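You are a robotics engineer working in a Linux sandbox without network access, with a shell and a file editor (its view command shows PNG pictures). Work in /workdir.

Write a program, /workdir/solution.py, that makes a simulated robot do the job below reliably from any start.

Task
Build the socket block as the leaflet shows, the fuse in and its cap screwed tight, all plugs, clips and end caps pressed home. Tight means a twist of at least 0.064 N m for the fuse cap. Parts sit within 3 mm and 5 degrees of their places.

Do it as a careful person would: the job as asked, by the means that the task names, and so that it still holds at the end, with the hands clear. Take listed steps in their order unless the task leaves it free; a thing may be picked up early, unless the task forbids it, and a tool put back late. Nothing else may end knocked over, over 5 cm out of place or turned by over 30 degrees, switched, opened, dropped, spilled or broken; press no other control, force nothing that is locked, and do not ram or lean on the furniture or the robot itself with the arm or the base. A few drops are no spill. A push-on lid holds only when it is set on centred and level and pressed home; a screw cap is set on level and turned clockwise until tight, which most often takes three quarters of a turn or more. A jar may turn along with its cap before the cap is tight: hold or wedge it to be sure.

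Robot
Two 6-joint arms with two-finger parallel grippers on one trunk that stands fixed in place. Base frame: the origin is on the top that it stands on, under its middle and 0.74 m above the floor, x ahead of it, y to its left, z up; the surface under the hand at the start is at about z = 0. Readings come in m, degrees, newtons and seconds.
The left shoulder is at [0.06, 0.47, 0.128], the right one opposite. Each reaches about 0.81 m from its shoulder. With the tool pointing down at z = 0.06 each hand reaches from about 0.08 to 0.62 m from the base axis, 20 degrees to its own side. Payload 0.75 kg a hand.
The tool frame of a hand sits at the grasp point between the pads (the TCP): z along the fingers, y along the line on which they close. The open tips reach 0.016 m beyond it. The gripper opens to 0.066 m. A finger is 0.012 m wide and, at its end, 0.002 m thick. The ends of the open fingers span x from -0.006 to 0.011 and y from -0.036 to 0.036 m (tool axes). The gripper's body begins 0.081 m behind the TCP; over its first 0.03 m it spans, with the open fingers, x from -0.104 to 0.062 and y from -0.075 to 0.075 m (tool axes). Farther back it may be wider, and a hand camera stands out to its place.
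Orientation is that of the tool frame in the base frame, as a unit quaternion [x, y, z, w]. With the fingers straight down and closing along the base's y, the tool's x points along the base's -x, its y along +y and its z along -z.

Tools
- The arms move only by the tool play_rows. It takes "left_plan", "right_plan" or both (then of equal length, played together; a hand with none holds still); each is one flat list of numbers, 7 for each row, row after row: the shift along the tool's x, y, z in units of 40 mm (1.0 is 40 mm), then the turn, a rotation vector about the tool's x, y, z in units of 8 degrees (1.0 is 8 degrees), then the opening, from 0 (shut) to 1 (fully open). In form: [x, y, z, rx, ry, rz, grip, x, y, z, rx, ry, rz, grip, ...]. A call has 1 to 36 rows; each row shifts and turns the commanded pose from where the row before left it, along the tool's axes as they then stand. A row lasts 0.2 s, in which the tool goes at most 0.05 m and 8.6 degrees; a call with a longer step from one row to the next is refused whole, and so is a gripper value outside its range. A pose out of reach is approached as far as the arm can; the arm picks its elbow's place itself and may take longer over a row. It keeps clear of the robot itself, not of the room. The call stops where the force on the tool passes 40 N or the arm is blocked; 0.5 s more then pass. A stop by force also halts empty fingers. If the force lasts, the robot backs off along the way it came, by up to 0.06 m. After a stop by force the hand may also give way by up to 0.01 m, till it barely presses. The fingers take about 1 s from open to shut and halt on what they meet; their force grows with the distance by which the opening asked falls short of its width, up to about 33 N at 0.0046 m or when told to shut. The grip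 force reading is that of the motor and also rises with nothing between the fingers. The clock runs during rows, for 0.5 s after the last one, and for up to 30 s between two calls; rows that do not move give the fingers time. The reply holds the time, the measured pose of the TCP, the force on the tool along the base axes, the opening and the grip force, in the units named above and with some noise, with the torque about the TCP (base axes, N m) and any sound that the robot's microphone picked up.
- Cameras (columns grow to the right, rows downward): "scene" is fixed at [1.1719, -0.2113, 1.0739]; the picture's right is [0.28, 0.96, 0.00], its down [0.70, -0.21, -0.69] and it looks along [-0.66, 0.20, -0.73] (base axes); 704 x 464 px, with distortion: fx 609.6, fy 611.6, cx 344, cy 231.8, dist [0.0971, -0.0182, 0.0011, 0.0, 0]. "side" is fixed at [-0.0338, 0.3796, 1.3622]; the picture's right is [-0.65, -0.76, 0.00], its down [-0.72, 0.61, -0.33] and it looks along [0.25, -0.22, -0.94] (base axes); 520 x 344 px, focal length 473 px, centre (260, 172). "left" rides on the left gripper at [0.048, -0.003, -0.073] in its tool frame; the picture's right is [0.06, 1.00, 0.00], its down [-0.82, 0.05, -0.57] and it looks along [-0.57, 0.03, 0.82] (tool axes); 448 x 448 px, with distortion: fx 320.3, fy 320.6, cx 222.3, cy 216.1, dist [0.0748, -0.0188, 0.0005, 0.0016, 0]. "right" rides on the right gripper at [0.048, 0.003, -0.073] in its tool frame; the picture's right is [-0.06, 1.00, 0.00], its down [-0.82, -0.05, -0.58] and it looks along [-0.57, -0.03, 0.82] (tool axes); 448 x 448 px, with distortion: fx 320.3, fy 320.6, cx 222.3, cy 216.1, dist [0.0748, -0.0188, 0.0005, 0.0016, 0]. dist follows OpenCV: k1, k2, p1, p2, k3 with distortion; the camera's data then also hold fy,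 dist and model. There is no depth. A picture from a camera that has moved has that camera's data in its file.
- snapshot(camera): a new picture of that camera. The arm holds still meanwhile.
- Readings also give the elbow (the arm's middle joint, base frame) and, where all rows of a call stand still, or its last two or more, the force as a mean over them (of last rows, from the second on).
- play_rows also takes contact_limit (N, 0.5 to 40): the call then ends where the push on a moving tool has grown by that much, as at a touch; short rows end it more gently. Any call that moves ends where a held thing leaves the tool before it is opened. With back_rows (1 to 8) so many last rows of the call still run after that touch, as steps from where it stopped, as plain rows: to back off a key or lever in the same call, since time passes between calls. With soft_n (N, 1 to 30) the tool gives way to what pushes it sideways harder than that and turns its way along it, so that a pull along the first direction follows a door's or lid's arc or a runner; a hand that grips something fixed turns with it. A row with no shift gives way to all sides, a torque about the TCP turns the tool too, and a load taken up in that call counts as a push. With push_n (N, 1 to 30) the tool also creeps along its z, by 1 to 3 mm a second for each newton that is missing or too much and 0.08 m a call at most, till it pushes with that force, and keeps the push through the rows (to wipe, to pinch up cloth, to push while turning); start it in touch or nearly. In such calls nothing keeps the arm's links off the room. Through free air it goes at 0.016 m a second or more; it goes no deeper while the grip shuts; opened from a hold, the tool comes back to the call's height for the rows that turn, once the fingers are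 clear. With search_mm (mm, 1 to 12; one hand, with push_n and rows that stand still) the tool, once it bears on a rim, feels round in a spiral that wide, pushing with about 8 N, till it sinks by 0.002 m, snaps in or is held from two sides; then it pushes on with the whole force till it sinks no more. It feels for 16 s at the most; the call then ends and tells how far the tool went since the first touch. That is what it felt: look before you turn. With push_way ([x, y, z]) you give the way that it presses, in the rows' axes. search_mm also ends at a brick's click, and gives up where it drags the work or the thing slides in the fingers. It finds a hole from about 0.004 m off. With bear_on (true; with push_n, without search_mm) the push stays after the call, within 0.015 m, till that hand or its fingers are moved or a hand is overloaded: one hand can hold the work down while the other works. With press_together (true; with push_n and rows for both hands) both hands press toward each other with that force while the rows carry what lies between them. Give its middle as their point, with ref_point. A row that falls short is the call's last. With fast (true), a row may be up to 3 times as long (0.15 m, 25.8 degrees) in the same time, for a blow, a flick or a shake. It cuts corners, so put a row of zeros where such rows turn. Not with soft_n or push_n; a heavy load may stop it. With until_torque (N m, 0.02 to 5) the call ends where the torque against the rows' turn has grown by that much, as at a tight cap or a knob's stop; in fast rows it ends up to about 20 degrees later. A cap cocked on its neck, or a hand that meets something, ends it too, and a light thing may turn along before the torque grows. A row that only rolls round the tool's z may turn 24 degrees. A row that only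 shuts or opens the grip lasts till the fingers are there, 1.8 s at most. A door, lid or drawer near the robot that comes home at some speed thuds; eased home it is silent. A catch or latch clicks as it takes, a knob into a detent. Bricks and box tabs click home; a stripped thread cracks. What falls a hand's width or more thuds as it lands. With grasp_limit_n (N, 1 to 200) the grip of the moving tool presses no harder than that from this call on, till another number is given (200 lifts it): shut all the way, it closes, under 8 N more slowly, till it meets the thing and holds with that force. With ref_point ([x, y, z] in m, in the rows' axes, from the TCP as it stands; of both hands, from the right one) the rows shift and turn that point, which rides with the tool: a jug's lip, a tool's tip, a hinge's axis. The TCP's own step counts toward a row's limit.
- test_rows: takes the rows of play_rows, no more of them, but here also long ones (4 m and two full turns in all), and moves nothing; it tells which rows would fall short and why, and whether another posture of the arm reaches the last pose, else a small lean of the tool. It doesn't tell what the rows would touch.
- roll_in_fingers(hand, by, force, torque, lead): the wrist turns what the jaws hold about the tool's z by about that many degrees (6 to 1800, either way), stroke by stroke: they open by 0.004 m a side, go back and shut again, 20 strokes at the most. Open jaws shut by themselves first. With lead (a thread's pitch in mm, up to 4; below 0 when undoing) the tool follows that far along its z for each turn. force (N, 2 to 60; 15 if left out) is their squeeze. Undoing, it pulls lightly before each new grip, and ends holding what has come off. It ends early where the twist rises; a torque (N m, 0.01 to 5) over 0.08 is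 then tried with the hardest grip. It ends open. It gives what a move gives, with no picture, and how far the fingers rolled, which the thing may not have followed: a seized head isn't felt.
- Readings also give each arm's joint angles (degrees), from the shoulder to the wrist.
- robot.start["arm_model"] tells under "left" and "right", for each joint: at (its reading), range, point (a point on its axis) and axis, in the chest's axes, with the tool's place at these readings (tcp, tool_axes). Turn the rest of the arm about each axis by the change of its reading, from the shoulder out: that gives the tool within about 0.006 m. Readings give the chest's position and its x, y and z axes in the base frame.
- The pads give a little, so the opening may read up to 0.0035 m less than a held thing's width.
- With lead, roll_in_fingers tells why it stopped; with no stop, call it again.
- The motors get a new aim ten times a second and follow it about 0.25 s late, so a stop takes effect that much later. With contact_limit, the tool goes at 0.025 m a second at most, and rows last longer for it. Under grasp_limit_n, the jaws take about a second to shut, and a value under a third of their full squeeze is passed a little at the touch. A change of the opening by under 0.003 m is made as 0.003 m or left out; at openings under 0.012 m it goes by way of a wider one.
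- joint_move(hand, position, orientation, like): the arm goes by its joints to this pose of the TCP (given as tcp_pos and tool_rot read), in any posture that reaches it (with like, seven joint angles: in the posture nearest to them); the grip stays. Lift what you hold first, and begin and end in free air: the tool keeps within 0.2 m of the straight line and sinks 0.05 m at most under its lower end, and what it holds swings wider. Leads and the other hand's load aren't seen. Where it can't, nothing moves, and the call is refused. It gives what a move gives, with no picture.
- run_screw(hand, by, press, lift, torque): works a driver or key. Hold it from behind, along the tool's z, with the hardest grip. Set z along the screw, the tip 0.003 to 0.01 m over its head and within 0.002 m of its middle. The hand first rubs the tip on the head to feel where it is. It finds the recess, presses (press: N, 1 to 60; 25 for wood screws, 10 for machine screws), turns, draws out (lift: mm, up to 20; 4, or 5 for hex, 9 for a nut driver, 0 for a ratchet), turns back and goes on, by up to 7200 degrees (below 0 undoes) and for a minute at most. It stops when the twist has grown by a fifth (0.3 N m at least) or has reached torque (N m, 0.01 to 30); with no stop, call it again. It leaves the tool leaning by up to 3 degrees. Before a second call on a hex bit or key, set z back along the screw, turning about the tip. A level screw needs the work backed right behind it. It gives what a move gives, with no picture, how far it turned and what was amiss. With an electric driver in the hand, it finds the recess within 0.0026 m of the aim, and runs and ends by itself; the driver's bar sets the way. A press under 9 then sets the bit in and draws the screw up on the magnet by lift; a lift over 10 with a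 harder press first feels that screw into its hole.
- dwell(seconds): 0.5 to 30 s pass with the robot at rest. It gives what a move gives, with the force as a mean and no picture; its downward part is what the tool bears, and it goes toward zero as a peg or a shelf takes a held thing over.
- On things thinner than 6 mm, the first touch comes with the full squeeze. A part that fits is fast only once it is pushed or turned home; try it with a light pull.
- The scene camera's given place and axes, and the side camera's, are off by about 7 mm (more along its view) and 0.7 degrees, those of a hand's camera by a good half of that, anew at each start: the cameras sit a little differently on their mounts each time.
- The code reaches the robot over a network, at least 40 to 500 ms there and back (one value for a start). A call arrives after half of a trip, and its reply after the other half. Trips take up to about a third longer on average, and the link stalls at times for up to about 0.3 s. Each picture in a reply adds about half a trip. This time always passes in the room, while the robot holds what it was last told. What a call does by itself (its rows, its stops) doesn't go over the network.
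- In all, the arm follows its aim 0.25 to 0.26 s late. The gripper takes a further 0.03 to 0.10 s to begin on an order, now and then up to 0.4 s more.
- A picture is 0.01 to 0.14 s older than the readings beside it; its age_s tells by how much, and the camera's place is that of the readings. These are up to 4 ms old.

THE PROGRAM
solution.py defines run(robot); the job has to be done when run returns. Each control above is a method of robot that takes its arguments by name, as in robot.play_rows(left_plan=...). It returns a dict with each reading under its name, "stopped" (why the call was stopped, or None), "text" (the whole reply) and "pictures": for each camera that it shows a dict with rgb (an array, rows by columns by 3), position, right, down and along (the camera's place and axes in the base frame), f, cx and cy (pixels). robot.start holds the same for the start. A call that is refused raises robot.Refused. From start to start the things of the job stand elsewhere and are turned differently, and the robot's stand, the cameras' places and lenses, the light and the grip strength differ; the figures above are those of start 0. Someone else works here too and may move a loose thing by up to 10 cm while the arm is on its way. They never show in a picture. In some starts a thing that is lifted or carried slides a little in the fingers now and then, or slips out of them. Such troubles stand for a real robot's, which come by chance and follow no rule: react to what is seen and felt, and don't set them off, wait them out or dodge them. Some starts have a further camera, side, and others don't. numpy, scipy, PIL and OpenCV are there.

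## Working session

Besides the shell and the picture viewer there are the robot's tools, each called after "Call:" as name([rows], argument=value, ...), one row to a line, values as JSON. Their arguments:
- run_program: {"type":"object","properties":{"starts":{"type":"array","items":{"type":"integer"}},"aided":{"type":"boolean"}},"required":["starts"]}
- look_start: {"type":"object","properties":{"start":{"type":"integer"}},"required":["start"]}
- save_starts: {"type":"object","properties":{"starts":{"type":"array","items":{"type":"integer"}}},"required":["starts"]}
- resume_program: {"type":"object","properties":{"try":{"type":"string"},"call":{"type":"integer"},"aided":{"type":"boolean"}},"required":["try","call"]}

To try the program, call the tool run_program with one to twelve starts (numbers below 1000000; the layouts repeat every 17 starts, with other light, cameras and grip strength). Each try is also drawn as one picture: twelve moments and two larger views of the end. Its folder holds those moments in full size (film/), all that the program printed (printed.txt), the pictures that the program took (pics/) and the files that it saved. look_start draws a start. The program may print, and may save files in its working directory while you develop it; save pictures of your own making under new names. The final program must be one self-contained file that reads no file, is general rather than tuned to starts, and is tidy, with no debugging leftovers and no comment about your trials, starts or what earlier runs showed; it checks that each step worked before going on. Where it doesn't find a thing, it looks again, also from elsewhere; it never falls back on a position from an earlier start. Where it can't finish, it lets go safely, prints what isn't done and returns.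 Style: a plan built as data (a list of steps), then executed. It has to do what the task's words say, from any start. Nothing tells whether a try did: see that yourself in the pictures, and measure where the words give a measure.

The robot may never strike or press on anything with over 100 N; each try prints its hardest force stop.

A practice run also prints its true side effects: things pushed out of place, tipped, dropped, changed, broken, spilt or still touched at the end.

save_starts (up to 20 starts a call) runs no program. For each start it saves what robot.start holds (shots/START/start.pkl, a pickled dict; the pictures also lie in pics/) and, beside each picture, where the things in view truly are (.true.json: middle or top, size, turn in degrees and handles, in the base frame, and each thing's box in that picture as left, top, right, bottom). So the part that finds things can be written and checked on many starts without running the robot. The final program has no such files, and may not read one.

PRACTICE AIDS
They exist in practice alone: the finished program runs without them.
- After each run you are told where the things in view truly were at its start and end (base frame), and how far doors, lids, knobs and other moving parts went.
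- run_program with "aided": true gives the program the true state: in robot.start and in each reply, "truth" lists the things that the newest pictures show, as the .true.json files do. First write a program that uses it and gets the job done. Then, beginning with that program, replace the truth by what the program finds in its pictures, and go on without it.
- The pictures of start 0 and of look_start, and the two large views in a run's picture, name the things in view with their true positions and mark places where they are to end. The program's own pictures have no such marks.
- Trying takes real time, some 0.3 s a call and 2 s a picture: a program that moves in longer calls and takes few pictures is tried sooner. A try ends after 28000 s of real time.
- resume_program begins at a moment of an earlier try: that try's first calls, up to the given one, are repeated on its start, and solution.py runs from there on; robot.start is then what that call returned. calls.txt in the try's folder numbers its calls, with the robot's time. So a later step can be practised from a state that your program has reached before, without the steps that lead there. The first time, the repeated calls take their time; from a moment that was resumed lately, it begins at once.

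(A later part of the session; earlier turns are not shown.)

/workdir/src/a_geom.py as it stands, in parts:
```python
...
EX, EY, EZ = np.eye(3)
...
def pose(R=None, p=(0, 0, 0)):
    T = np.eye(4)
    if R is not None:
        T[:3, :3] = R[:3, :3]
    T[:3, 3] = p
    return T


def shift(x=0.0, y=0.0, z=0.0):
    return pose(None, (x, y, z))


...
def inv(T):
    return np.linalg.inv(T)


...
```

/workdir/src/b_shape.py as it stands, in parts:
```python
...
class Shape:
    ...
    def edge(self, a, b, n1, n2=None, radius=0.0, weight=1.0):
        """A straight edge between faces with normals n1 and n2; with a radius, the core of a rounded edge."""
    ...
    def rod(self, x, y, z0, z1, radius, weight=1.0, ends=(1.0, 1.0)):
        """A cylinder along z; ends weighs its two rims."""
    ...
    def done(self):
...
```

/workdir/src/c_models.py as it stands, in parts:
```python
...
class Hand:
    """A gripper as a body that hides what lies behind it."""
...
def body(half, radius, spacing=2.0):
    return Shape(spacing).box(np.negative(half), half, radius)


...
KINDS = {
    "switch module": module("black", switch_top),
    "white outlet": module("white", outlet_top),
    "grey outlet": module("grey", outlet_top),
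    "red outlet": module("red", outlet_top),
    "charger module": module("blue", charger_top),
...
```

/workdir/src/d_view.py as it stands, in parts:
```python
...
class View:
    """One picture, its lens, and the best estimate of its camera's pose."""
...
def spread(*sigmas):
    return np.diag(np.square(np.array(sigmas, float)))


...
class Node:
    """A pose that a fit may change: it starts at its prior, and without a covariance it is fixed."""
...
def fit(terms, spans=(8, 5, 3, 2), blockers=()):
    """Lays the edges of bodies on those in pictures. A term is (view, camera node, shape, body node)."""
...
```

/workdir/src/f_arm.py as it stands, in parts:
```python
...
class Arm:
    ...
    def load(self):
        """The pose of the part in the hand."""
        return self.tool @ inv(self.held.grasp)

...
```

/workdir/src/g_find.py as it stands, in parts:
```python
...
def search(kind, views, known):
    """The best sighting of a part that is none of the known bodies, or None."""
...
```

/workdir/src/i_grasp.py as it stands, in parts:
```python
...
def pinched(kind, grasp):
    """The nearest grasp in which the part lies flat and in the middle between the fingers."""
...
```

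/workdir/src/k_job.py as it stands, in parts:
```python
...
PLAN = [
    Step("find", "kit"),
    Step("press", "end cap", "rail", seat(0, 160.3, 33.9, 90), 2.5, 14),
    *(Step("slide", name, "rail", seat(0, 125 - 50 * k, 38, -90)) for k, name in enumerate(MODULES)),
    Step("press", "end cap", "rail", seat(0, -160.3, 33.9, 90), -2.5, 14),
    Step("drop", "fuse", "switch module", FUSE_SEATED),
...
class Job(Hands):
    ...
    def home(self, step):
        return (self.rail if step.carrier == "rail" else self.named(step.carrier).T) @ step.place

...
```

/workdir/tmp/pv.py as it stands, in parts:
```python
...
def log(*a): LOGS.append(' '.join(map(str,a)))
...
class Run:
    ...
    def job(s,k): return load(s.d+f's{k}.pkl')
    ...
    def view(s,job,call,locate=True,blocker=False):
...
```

View /workdir/tmp/a.png

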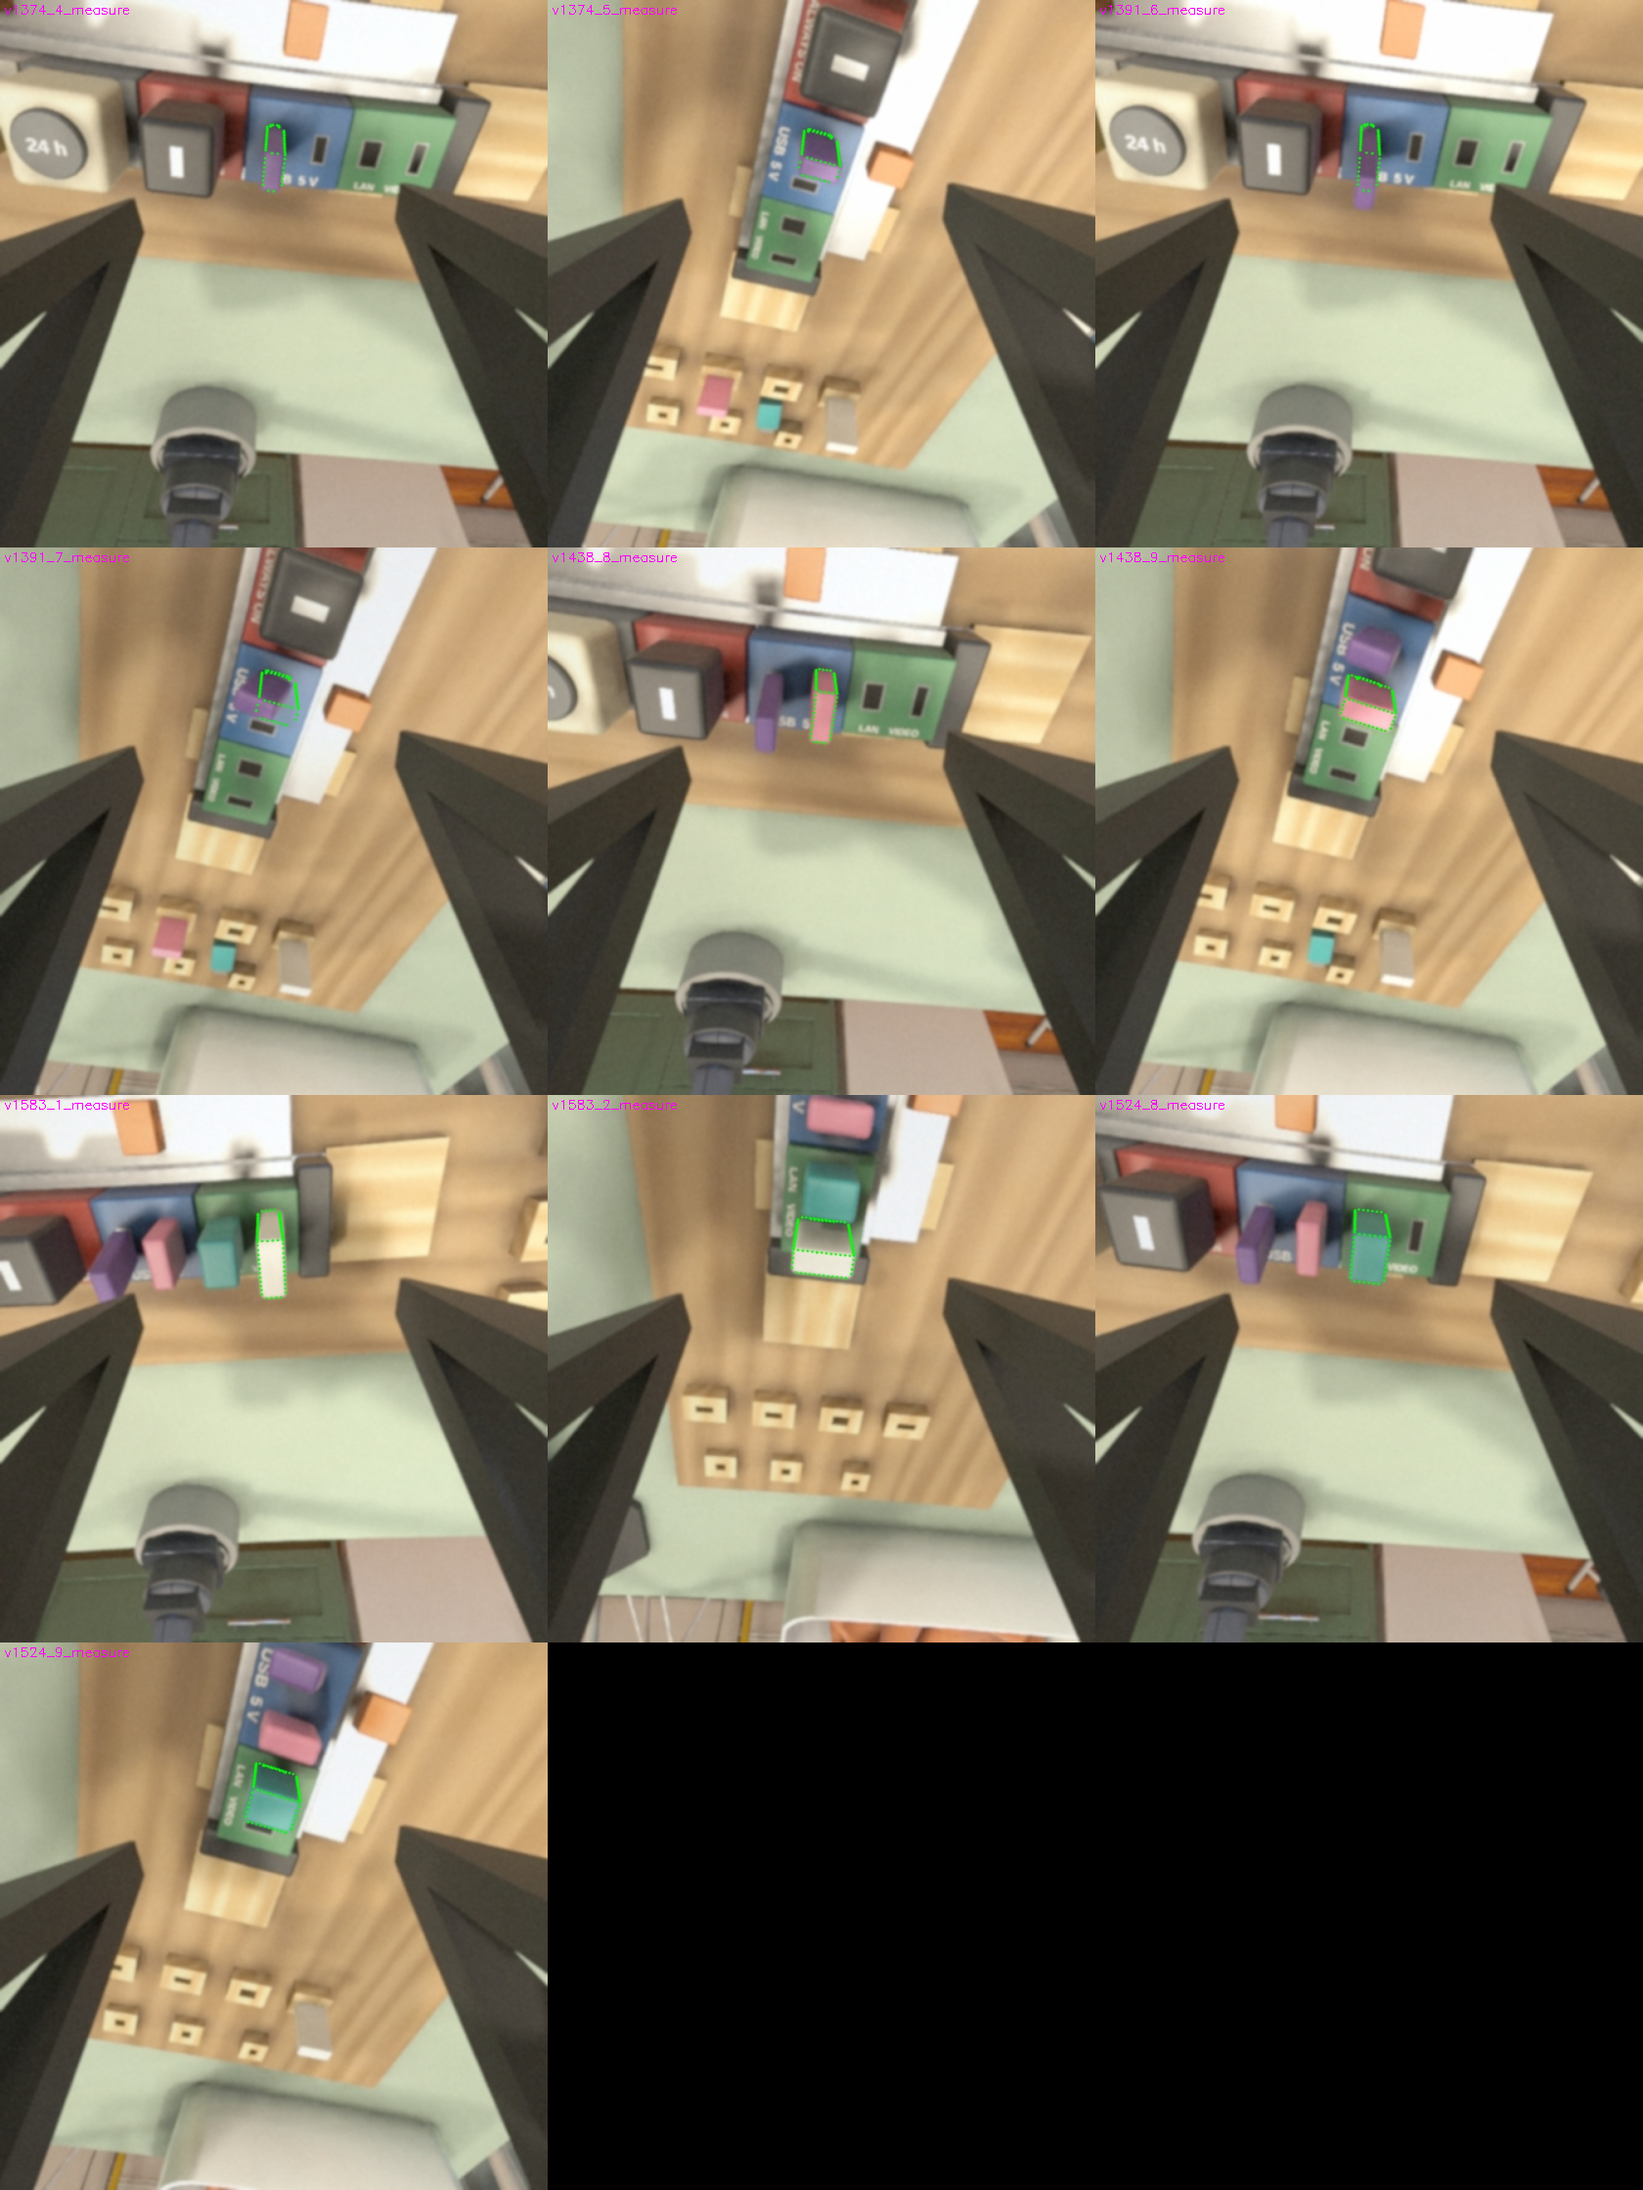

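```bash
cd /workdir && cat > tmp/z.py <<'EOF'
import cv2,glob,numpy as np,sys
fs=[f for a in sys.argv[3:] for f in sorted(glob.glob(a))]; nc=int(sys.argv[1]); sz=int(sys.argv[2]); ims=[]
for f in fs:
    im=cv2.imread(f); g=(im[...,1]>210)&(im[...,0]<80)&(im[...,2]<80); y,x=np.nonzero(g)
    r=max(np.ptp(x),np.ptp(y))*0.9
    c=cv2.getRectSubPix(im,(int(2*r),int(2*r)),(float(x.mean()),float(y.mean()))); c=cv2.resize(c,(sz,sz),interpolation=cv2.INTER_CUBIC); cv2.putText(c,f[-22:],(4,16),0,0.5,(255,0,255),1); ims.append(c)
while len(ims)%nc: ims.append(ims[0]*0)
cv2.imwrite('/workdir/tmp/a.png',np.vstack([np.hstack(ims[i:i+nc]) for i in range(0,len(ims),nc)]))
EOF
python3 tmp/z.py 3 420 'runs/029_start39/v0885*' 'runs/029_start39/v0901_5*' 'runs/029_start39/v0909*' 'runs/029_start39/v0928*_measure.jpg' | tail -1
```

```text
(no output)
```

View /workdir/tmp/a.png

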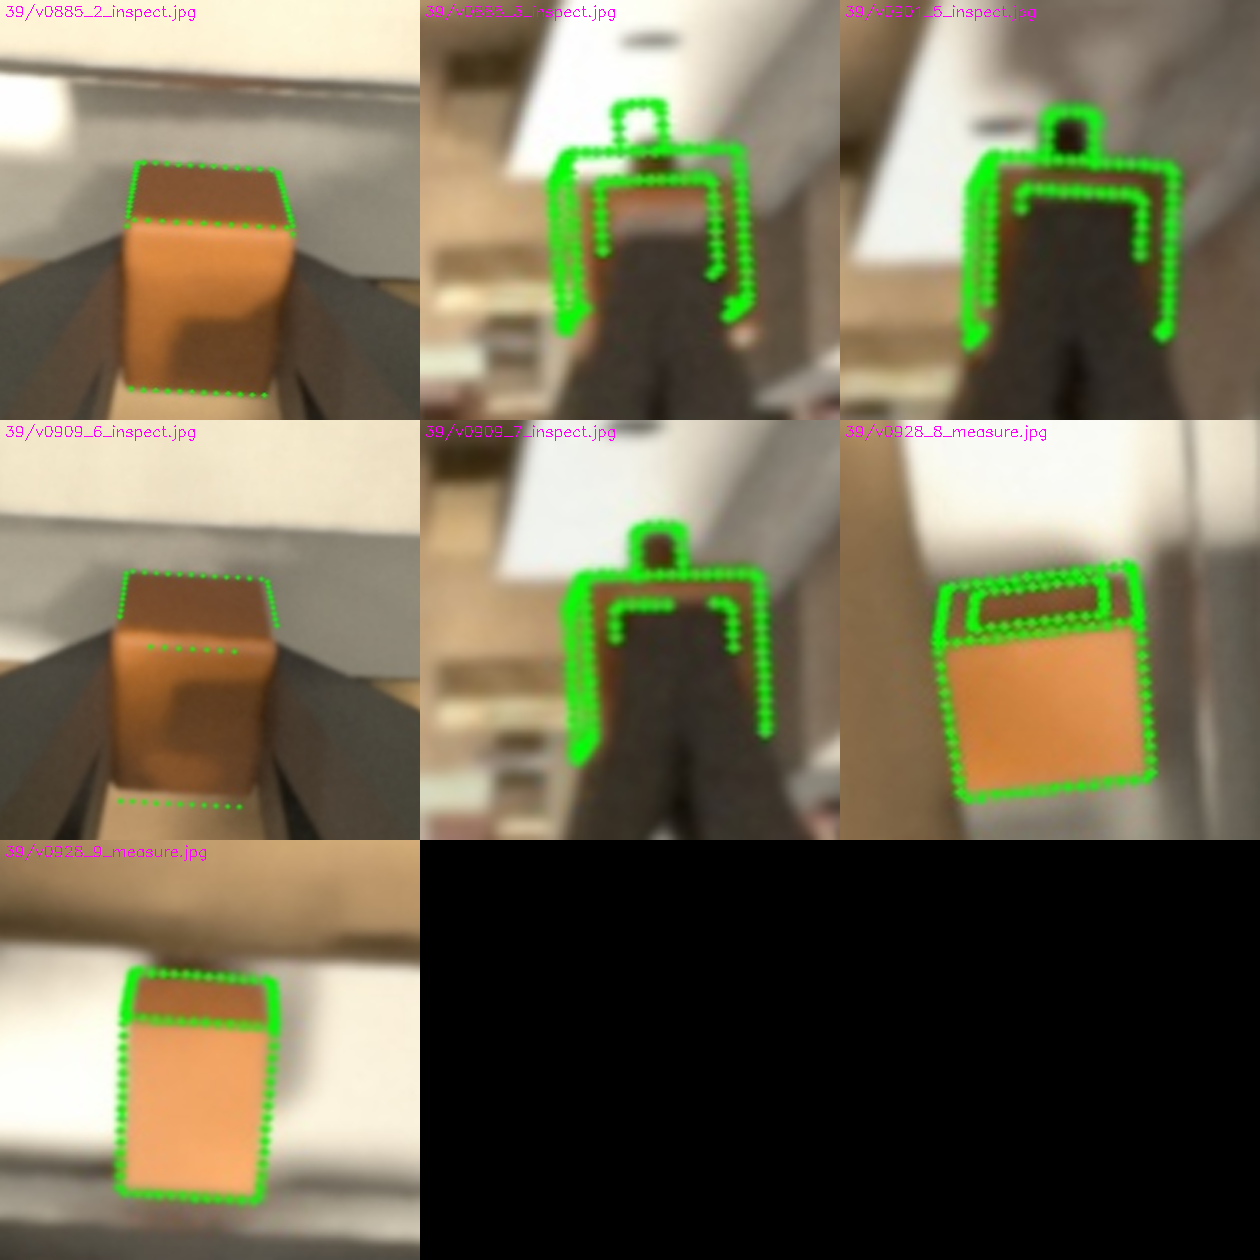

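```bash
cd /workdir && export OMP_NUM_THREADS=1 && cat > tmp/c1.py <<'EOF'
exec(open('/workdir/tmp/pv.py').read())
# dataset of aim pairs
data=[]
for d in sorted(sum((glob.glob(f'/workdir/runs/{r}_*') for r in sys.argv[2:]),[])):
    r=Run(os.path.basename(d)); step=-1
    for i,l in enumerate(r.log):
        m=re.search(r'=== step (-?\d+)',l)
        if m: step=int(m.group(1))
        m=re.match(r'\[(\d+)\] inspect 2 (.*?) \[',l)
        if m and m.group(2)==sys.argv[1] and any('hover' in x for x in r.log[i+1:i+3]):
            c=int(m.group(1)); job=r.job(step-1); st=PLAN[step+1]
            for p in job.parts:
                if p.name==st.part and not p.placed: p.T=None
            cs=[k for k in r.pics if k<=c][-6:]; vs=[r.view(job,k,blocker=k>=cs[-2]) for k in cs]
            own,side=vs[-1],vs[-2]
            tool=own.pose@inv(own.arm.mount)
            keep=[]
            for v in (own,side):
                v=copy.copy(v); v.blockers=[]; v.arm=None; v.node=None; v.spots=None; keep.append(v)
            side.blockers=[(Hand(own.arm.width),tool)]
            data.append(dict(name=r.d[-12:]+str(c),own=keep[0],side=keep[1],tool=tool,width=own.arm.width,P=shift(z=KINDS[st.part].tip+st.clear)@job.home(st)))
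builtins.View=View
import pickle
for x in data:
    for k in ('own','side'): x[k]={a:b for a,b in x[k].__dict__.items() if a not in('bins','ground')}
pickle.dump(data,open('/workdir/tmp/pairs.pkl','wb')); print(len(data))
EOF
python3 tmp/c1.py clip 027 029; ls -la tmp/pairs.pkl; sed -n 1,75p src/b_shape.py
```

```text
40
-rw-r--r-- 1 agent agent 208807158 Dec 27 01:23 tmp/pairs.pkl


# ---------------------------------------------------------------- shapes

def corners(lo, hi):
    return np.array(list(itertools.product(*zip(lo, hi))), float)


class Solid:
    """A convex body with eight corners, listed like those of a box."""

    def __init__(self, points, planes=None):
        self.points = np.asarray(points, float)
        self.planes = np.unique(ConvexHull(self.points).equations.round(5), axis=0) if planes is None else planes
        self.lo, self.hi = self.points.min(0), self.points.max(0)

    def at(self, T):
        return Solid(apply(T, self.points), self.planes @ inv(T))

    def skin(self, spacing):
        """Points all over its surface."""
        cube = self.points.reshape(2, 2, 2, 3)
        counts = [2 + int(np.linalg.norm(np.diff(cube, axis=k), axis=-1).max() / spacing) for k in range(3)]
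        grid = np.array(list(itertools.product(*(np.linspace(0, 1, n) for n in counts))))
        grid = grid[((grid == 0) | (grid == 1)).any(1)]
        u, v, w = (np.c_[1 - g, g] for g in grid.T)
        return np.einsum("ni,nj,nk,ijkd->nd", u, v, w, cube)


def clearance(points, solids, cap=25.0, table=True):
    """How far each point is from the table and from the solids, up to cap."""
    flat = points.reshape(-1, 3)
    order = np.argsort(flat[:, 2])
    flat = flat[order]
    x, y, z = flat.T.copy()
    best = np.minimum(z, cap) if table else np.full(len(z), float(cap))
    lo, hi = flat.min(0) - cap, flat.max(0) + cap
    for s in solids:
        if (s.lo < hi).all() and (s.hi > lo).all():
            a, b = np.searchsorted(z, (s.lo[2] - cap, s.hi[2] + cap))
            near = a + np.flatnonzero((x[a:b] > s.lo[0] - cap) & (x[a:b] < s.hi[0] + cap)
                                      & (y[a:b] > s.lo[1] - cap) & (y[a:b] < s.hi[1] + cap))
            best[near] = np.minimum(best[near], (s.planes[:, :3] @ flat[near].T + s.planes[:, 3:]).max(0))
    out = np.empty(len(best))
    out[order] = best
    return out.reshape(points.shape[:-1])


class Shape:
    """Points along the edges of a rigid thing, and the blocks that make it opaque, in its own frame."""

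    def __init__(self, spacing=2.0):
        self.spacing = spacing
        self.rows = []
        self.blocks = []
        self.solids = []

    def count(self, length):
        return max(1, int(round(length / self.spacing)))

    def edge(self, a, b, n1, n2=None, radius=0.0, weight=1.0):
        """A straight edge between faces with normals n1 and n2; with a radius, the core of a rounded edge."""
        a, b = np.asarray(a, float), np.asarray(b, float)
        n = self.count(norm(b - a))
        rest = np.r_[unit(b - a), n1, n1 if n2 is None else n2, radius, weight, norm(b - a) / n]
        for f in (np.arange(n) + 0.5) / n:
            self.rows.append(np.r_[a + f * (b - a), rest])
        return self

    def block(self, lo, hi, inset=0.3):
        self.solids.append(Solid(corners(lo, hi)))
        self.blocks.append((np.asarray(lo, float) + inset, np.asarray(hi, float) - inset))
        return self

    def box(self, lo, hi, radius=0.0, weight=1.0, foot=1.0):
```

```bash
cd /workdir && export OMP_NUM_THREADS=1 && sed -n 75,159p src/b_shape.py; cat > tmp/c2.py <<'EOF'
exec(open('/workdir/tmp/pv.py').read())
data=pickle.load(open('/workdir/tmp/pairs.pkl','rb'))
for x in data:
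    for k in ('own','side'):
        v=View.__new__(View); v.__dict__.update(x[k]); x[k]=v
    x['side'].blockers=[(Hand(x['width']),x['tool'])]
def make(hx,hy,hz,rad,stem=17.2):
    shape = body((hx, hy, hz), rad, 1.5).rod(0, 0, -stem, -hz, 2.9, 1, (1, 0))
    for x in (-hx, hx):
        hole = [(x, -7.4, -6.1), (x, 7.4, -6.1), (x, 7.4, 6.1), (x, -7.4, 6.1)]
        for a, b in zip(hole, hole[1:] + hole[:1]):
            shape.edge(a, b, np.sign(x) * EX)
    return shape.done()
def best(shape,x,views,starts,cov):
    out=[]
    for S in starts:
        n=Node(S,cov); fit([(v,Node(v.pose),shape,n) for v in views],(6,4,3,2)); out.append(n)
    return max(out,key=lambda n:n.support-0.4*n.expected)
shape=make(9,11,9.7,0)
for x in data:
    P=x['P']; tool=x['tool']
    R=np.kron(np.eye(2),tool[:3,:3]); x['cov']=R@spread(3,1,3,0.5,4,0.5)@R.T
    P=tool@inv(pinched(KINDS['clip'],inv(P)@tool))
    n=best(shape,x,[x['own'],x['side']],[shift(a,b,z)@P for z in (-4,-2,0,2,4) for a,b in ((0,0),(2,0),(-2,0),(0,2),(0,-2))],x['cov'])
    x['T']=tool@inv(pinched(KINDS['clip'],inv(n.T)@tool))
def test(*p):
    shape=make(*p); rows=[]
    for x in data:
        st=[shift(z=z)@x['T'] for z in (-2.5,0,2.5)]
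        a=best(shape,x,[x['own']],st,x['cov']); b=best(shape,x,[x['side']],st,x['cov']); c=best(shape,x,[x['own'],x['side']],st,x['cov'])
        rows.append((x['width'],a.share,b.share,c.share,a.T[2,3]-b.T[2,3],c.T[2,3]-b.T[2,3]))
    rows=np.array(rows)
    for sel in (rows[:,0]<19,rows[:,0]>19): print(p,sel.sum(),'shares',rows[sel,1:4].mean(0).round(3),'own-side z',np.round(np.percentile(rows[sel,4],[10,50,90]),1),'joint-side',np.round(np.percentile(rows[sel,5],[10,50,90]),1))
for p in eval(sys.argv[1]): test(*p)
EOF
time python3 tmp/c2.py "[(9,11,9.7,0),(9,11,9.7,1),(9,11,9.7,1.6),(8.8,10.8,9.5,0),(8.8,10.8,9.7,1),(8.6,10.6,9.7,1)]"
```

```text
    def box(self, lo, hi, radius=0.0, weight=1.0, foot=1.0):
        """A box; foot weighs the edges of its lowest face."""
        self.block(lo, hi, 0.3 + 0.43 * radius)
        ends = np.array([np.add(lo, radius), np.subtract(hi, radius)], float)
        for k, i, j in ((0, 1, 2), (1, 0, 2), (2, 0, 1)):
            for si, sj in itertools.product((0, 1), repeat=2):
                a, b = ends.copy()
                a[i] = b[i] = ends[si, i]
                a[j] = b[j] = ends[sj, j]
                w = weight * (foot if j == 2 and sj == 0 else 1.0)
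                if w > 0:
                    self.edge(a, b, np.eye(3)[i] * (2 * si - 1), np.eye(3)[j] * (2 * sj - 1), radius, w)
        return self

    def rect(self, x0, x1, y0, y1, z, weight=1.0):
        corners = [(x0, y0, z), (x1, y0, z), (x1, y1, z), (x0, y1, z)]
        for a, b in zip(corners, corners[1:] + corners[:1]):
            self.edge(a, b, EZ, weight=weight)
        return self

    def circle(self, x, y, z, radius, face=EZ, rim=False, weight=1.0):
        n = max(12, self.count(2 * np.pi * radius))
        for a in np.arange(n) * 2 * np.pi / n:
            out = np.array([np.cos(a), np.sin(a), 0])
            self.rows.append(np.r_[(x, y, z) + radius * out, np.cross(EZ, out), face, out if rim else face,
                                   0, weight, 2 * np.pi * radius / n])
        return self

    def band(self, z, radius):
        """A line round a rod."""
        return self.circle(0, 0, z, radius, np.zeros(3), True)

    def rod(self, x, y, z0, z1, radius, weight=1.0, ends=(1.0, 1.0)):
        """A cylinder along z; ends weighs its two rims."""
        self.block((x - radius, y - radius, z0), (x + radius, y + radius, z1), np.array([0.32 * radius, 0.32 * radius, 0.2]))
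        for side in (-1, 1):
            self.edge((x, y, z0), (x, y, z1), np.zeros(3), radius=side * radius, weight=weight)
        for z, face, w in ((z0, -EZ, ends[0]), (z1, EZ, ends[1])):
            if w > 0:
                self.circle(x, y, z, radius, face, True, weight * w)
        return self

    def done(self):
        rows = np.array(self.rows)
        self.p, self.t, self.n1, self.n2 = (rows[:, 3 * i:3 * i + 3] for i in range(4))
        self.radius, self.weight, self.length = rows[:, 12:].T
        self.lo = np.array([b[0] for b in self.blocks]).reshape(-1, 3)
        self.hi = np.array([b[1] for b in self.blocks]).reshape(-1, 3)
        self.reach = float(np.linalg.norm(self.p, axis=1).max() + np.abs(self.radius).max())
        return self

    def facing(self, eye):
        """The edge points as seen from eye (own frame): places, weights (0 where turned away), outward normals."""
        v = unit(eye - self.p)
        f1, f2 = (self.n1 * v).sum(1), (self.n2 * v).sum(1)
        side = unit(np.cross(self.t, v))
        mid = self.n1 + self.n2
        is_rod = ~mid.any(1)
        side *= np.where(is_rod, np.sign(self.radius), np.sign((side * mid).sum(1)))[:, None]
        outline = is_rod | (f1 * f2 < 0)
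        out = np.where(outline[:, None], side, mid * 0.7071)
        weight = self.weight * (is_rod | (np.maximum(f1, f2) > 0.06))
        weight = weight * np.where((self.radius != 0) & ~outline, 0.15, 1.0)
        return self.p + np.abs(self.radius)[:, None] * out, weight, side * outline[:, None]

    def entry(self, points, eye):
        """For rays from the eye to points (own frame): the share of the way at which each meets a block."""
        d = points - eye
        d = 1 / np.where(np.abs(d) < 1e-9, 1e-9, d)[:, None, :]
        t0, t1 = (self.lo - eye) * d, (self.hi - eye) * d
        near, far = np.minimum(t0, t1).max(2), np.maximum(t0, t1).min(2)
        return np.where((near < far) & (far > 0), near, np.inf).min(1, initial=np.inf)


def hidden(points, eye, bodies):
    """Which points are behind one of the bodies, given as (shape, pose)."""
    out = np.zeros(len(points), bool)
    rays = unit(points - eye)
    for shape, T in bodies:
        to_body = T[:3, 3] - eye
        near = ~out & (to_body @ to_body - (rays @ to_body) ** 2 < shape.reach ** 2)
        if near.any() and shape.solids:
            back = inv(T)
            out[near] = shape.entry(apply(back, points[near]), apply(back, eye)) < 1
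    return out
(9, 11, 9.7, 0) 40 shares [0.94 0.82 0.73] own-side z [-3.6 -2.9 -2.1] joint-side [-2.9 -0.5 -0.1]/workdir/tmp/c2.py:33: RuntimeWarning: Mean of empty slice.
  for sel in (rows[:,0]<19,rows[:,0]>19): print(p,sel.sum(),'shares',rows[sel,1:4].mean(0).round(3),'own-side z',np.round(np.percentile(rows[sel,4],[10,50,90]),1),'joint-side',np.round(np.percentile(rows[sel,5],[10,50,90]),1))
numpy/_core/_methods.py:136: RuntimeWarning: invalid value encountered in divide
  ret = um.true_divide(
Traceback (most recent call last):
  File "/workdir/tmp/c2.py", line 34, in <module>
    for p in eval(sys.argv[1]): test(*p)
                                ~~~~^^^^
  File "/workdir/tmp/c2.py", line 33, in test
    for sel in (rows[:,0]<19,rows[:,0]>19): print(p,sel.sum(),'shares',rows[sel,1:4].mean(0).round(3),'own-side z',np.round(np.percentile(rows[sel,4],[10,50,90]),1),'joint-side',np.round(np.percentile(rows[sel,5],[10,50,90]),1))
                                                                                                                            ~~~~~~~~~~~~~^^^^^^^^^^^^^^^^^^^^^^^^
IndexError: index -1 is out of bounds for axis 0 with size 0

real	0m16.245s
user	0m16.115s
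sys	0m0.108s
```

```bash
cd /workdir && export OMP_NUM_THREADS=1 && sed -i 's/for sel in (rows\[:,0\]<19,rows\[:,0\]>19)/for sel in (rows[:,0]<99,)/' tmp/c2.py && (python3 tmp/c2.py "[(9,11,9.7,1),(9,11,9.7,1.6),(8.7,10.7,9.7,0),(8.7,11,9.7,0),(9,10.6,9.7,0)]" & python3 tmp/c2.py "[(8.8,10.8,9.7,1),(8.6,10.6,9.7,1),(8.6,10.6,9.4,0),(8.7,10.8,9.7,0.6),(9,11,9.2,0)]"; wait)
```

```text
(8.8, 10.8, 9.7, 1) 40 shares [0.95 0.8  0.86] own-side z [-0.6  0.4  1.1] joint-side [-0.4  0.1  0.8]
(8.6, 10.6, 9.7, 1) 40 shares [0.96 0.79 0.81] own-side z [0.5 1.8 2.6] joint-side [-0.2  0.3  2.2]
(8.6, 10.6, 9.4, 0) 40 shares [0.95 0.8  0.86] own-side z [-0.4  0.3  0.9] joint-side [-0.5  0.   0.5]
(8.7, 10.8, 9.7, 0.6) 40 shares [0.96 0.81 0.87] own-side z [-0.7 -0.1  0.7] joint-side [-0.6 -0.1  0.3]
(9, 11, 9.2, 0) 40 shares [0.91 0.79 0.79] own-side z [-2.4 -1.4 -0.5] joint-side [-1.5 -0.4  0.1]
(9, 11, 9.7, 1) 40 shares [0.95 0.81 0.85] own-side z [-1.9 -0.9  0. ] joint-side [-0.9 -0.3  0.2]
(9, 11, 9.7, 1.6) 40 shares [0.94 0.8  0.85] own-side z [-0.7  0.2  1.3] joint-side [-0.4  0.1  0.8]
(8.7, 10.7, 9.7, 0) 40 shares [0.95 0.82 0.85] own-side z [-1.4 -1.  -0.4] joint-side [-1.1 -0.4  0. ]
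(8.7, 11, 9.7, 0) 40 shares [0.94 0.82 0.76] own-side z [-2.9 -2.4 -1.5] joint-side [-2.3 -0.4  0. ]
(9, 10.6, 9.7, 0) 40 shares [0.92 0.81 0.82] own-side z [-2.5 -1.8 -0.3] joint-side [-1.3 -0.4  0. ]
```

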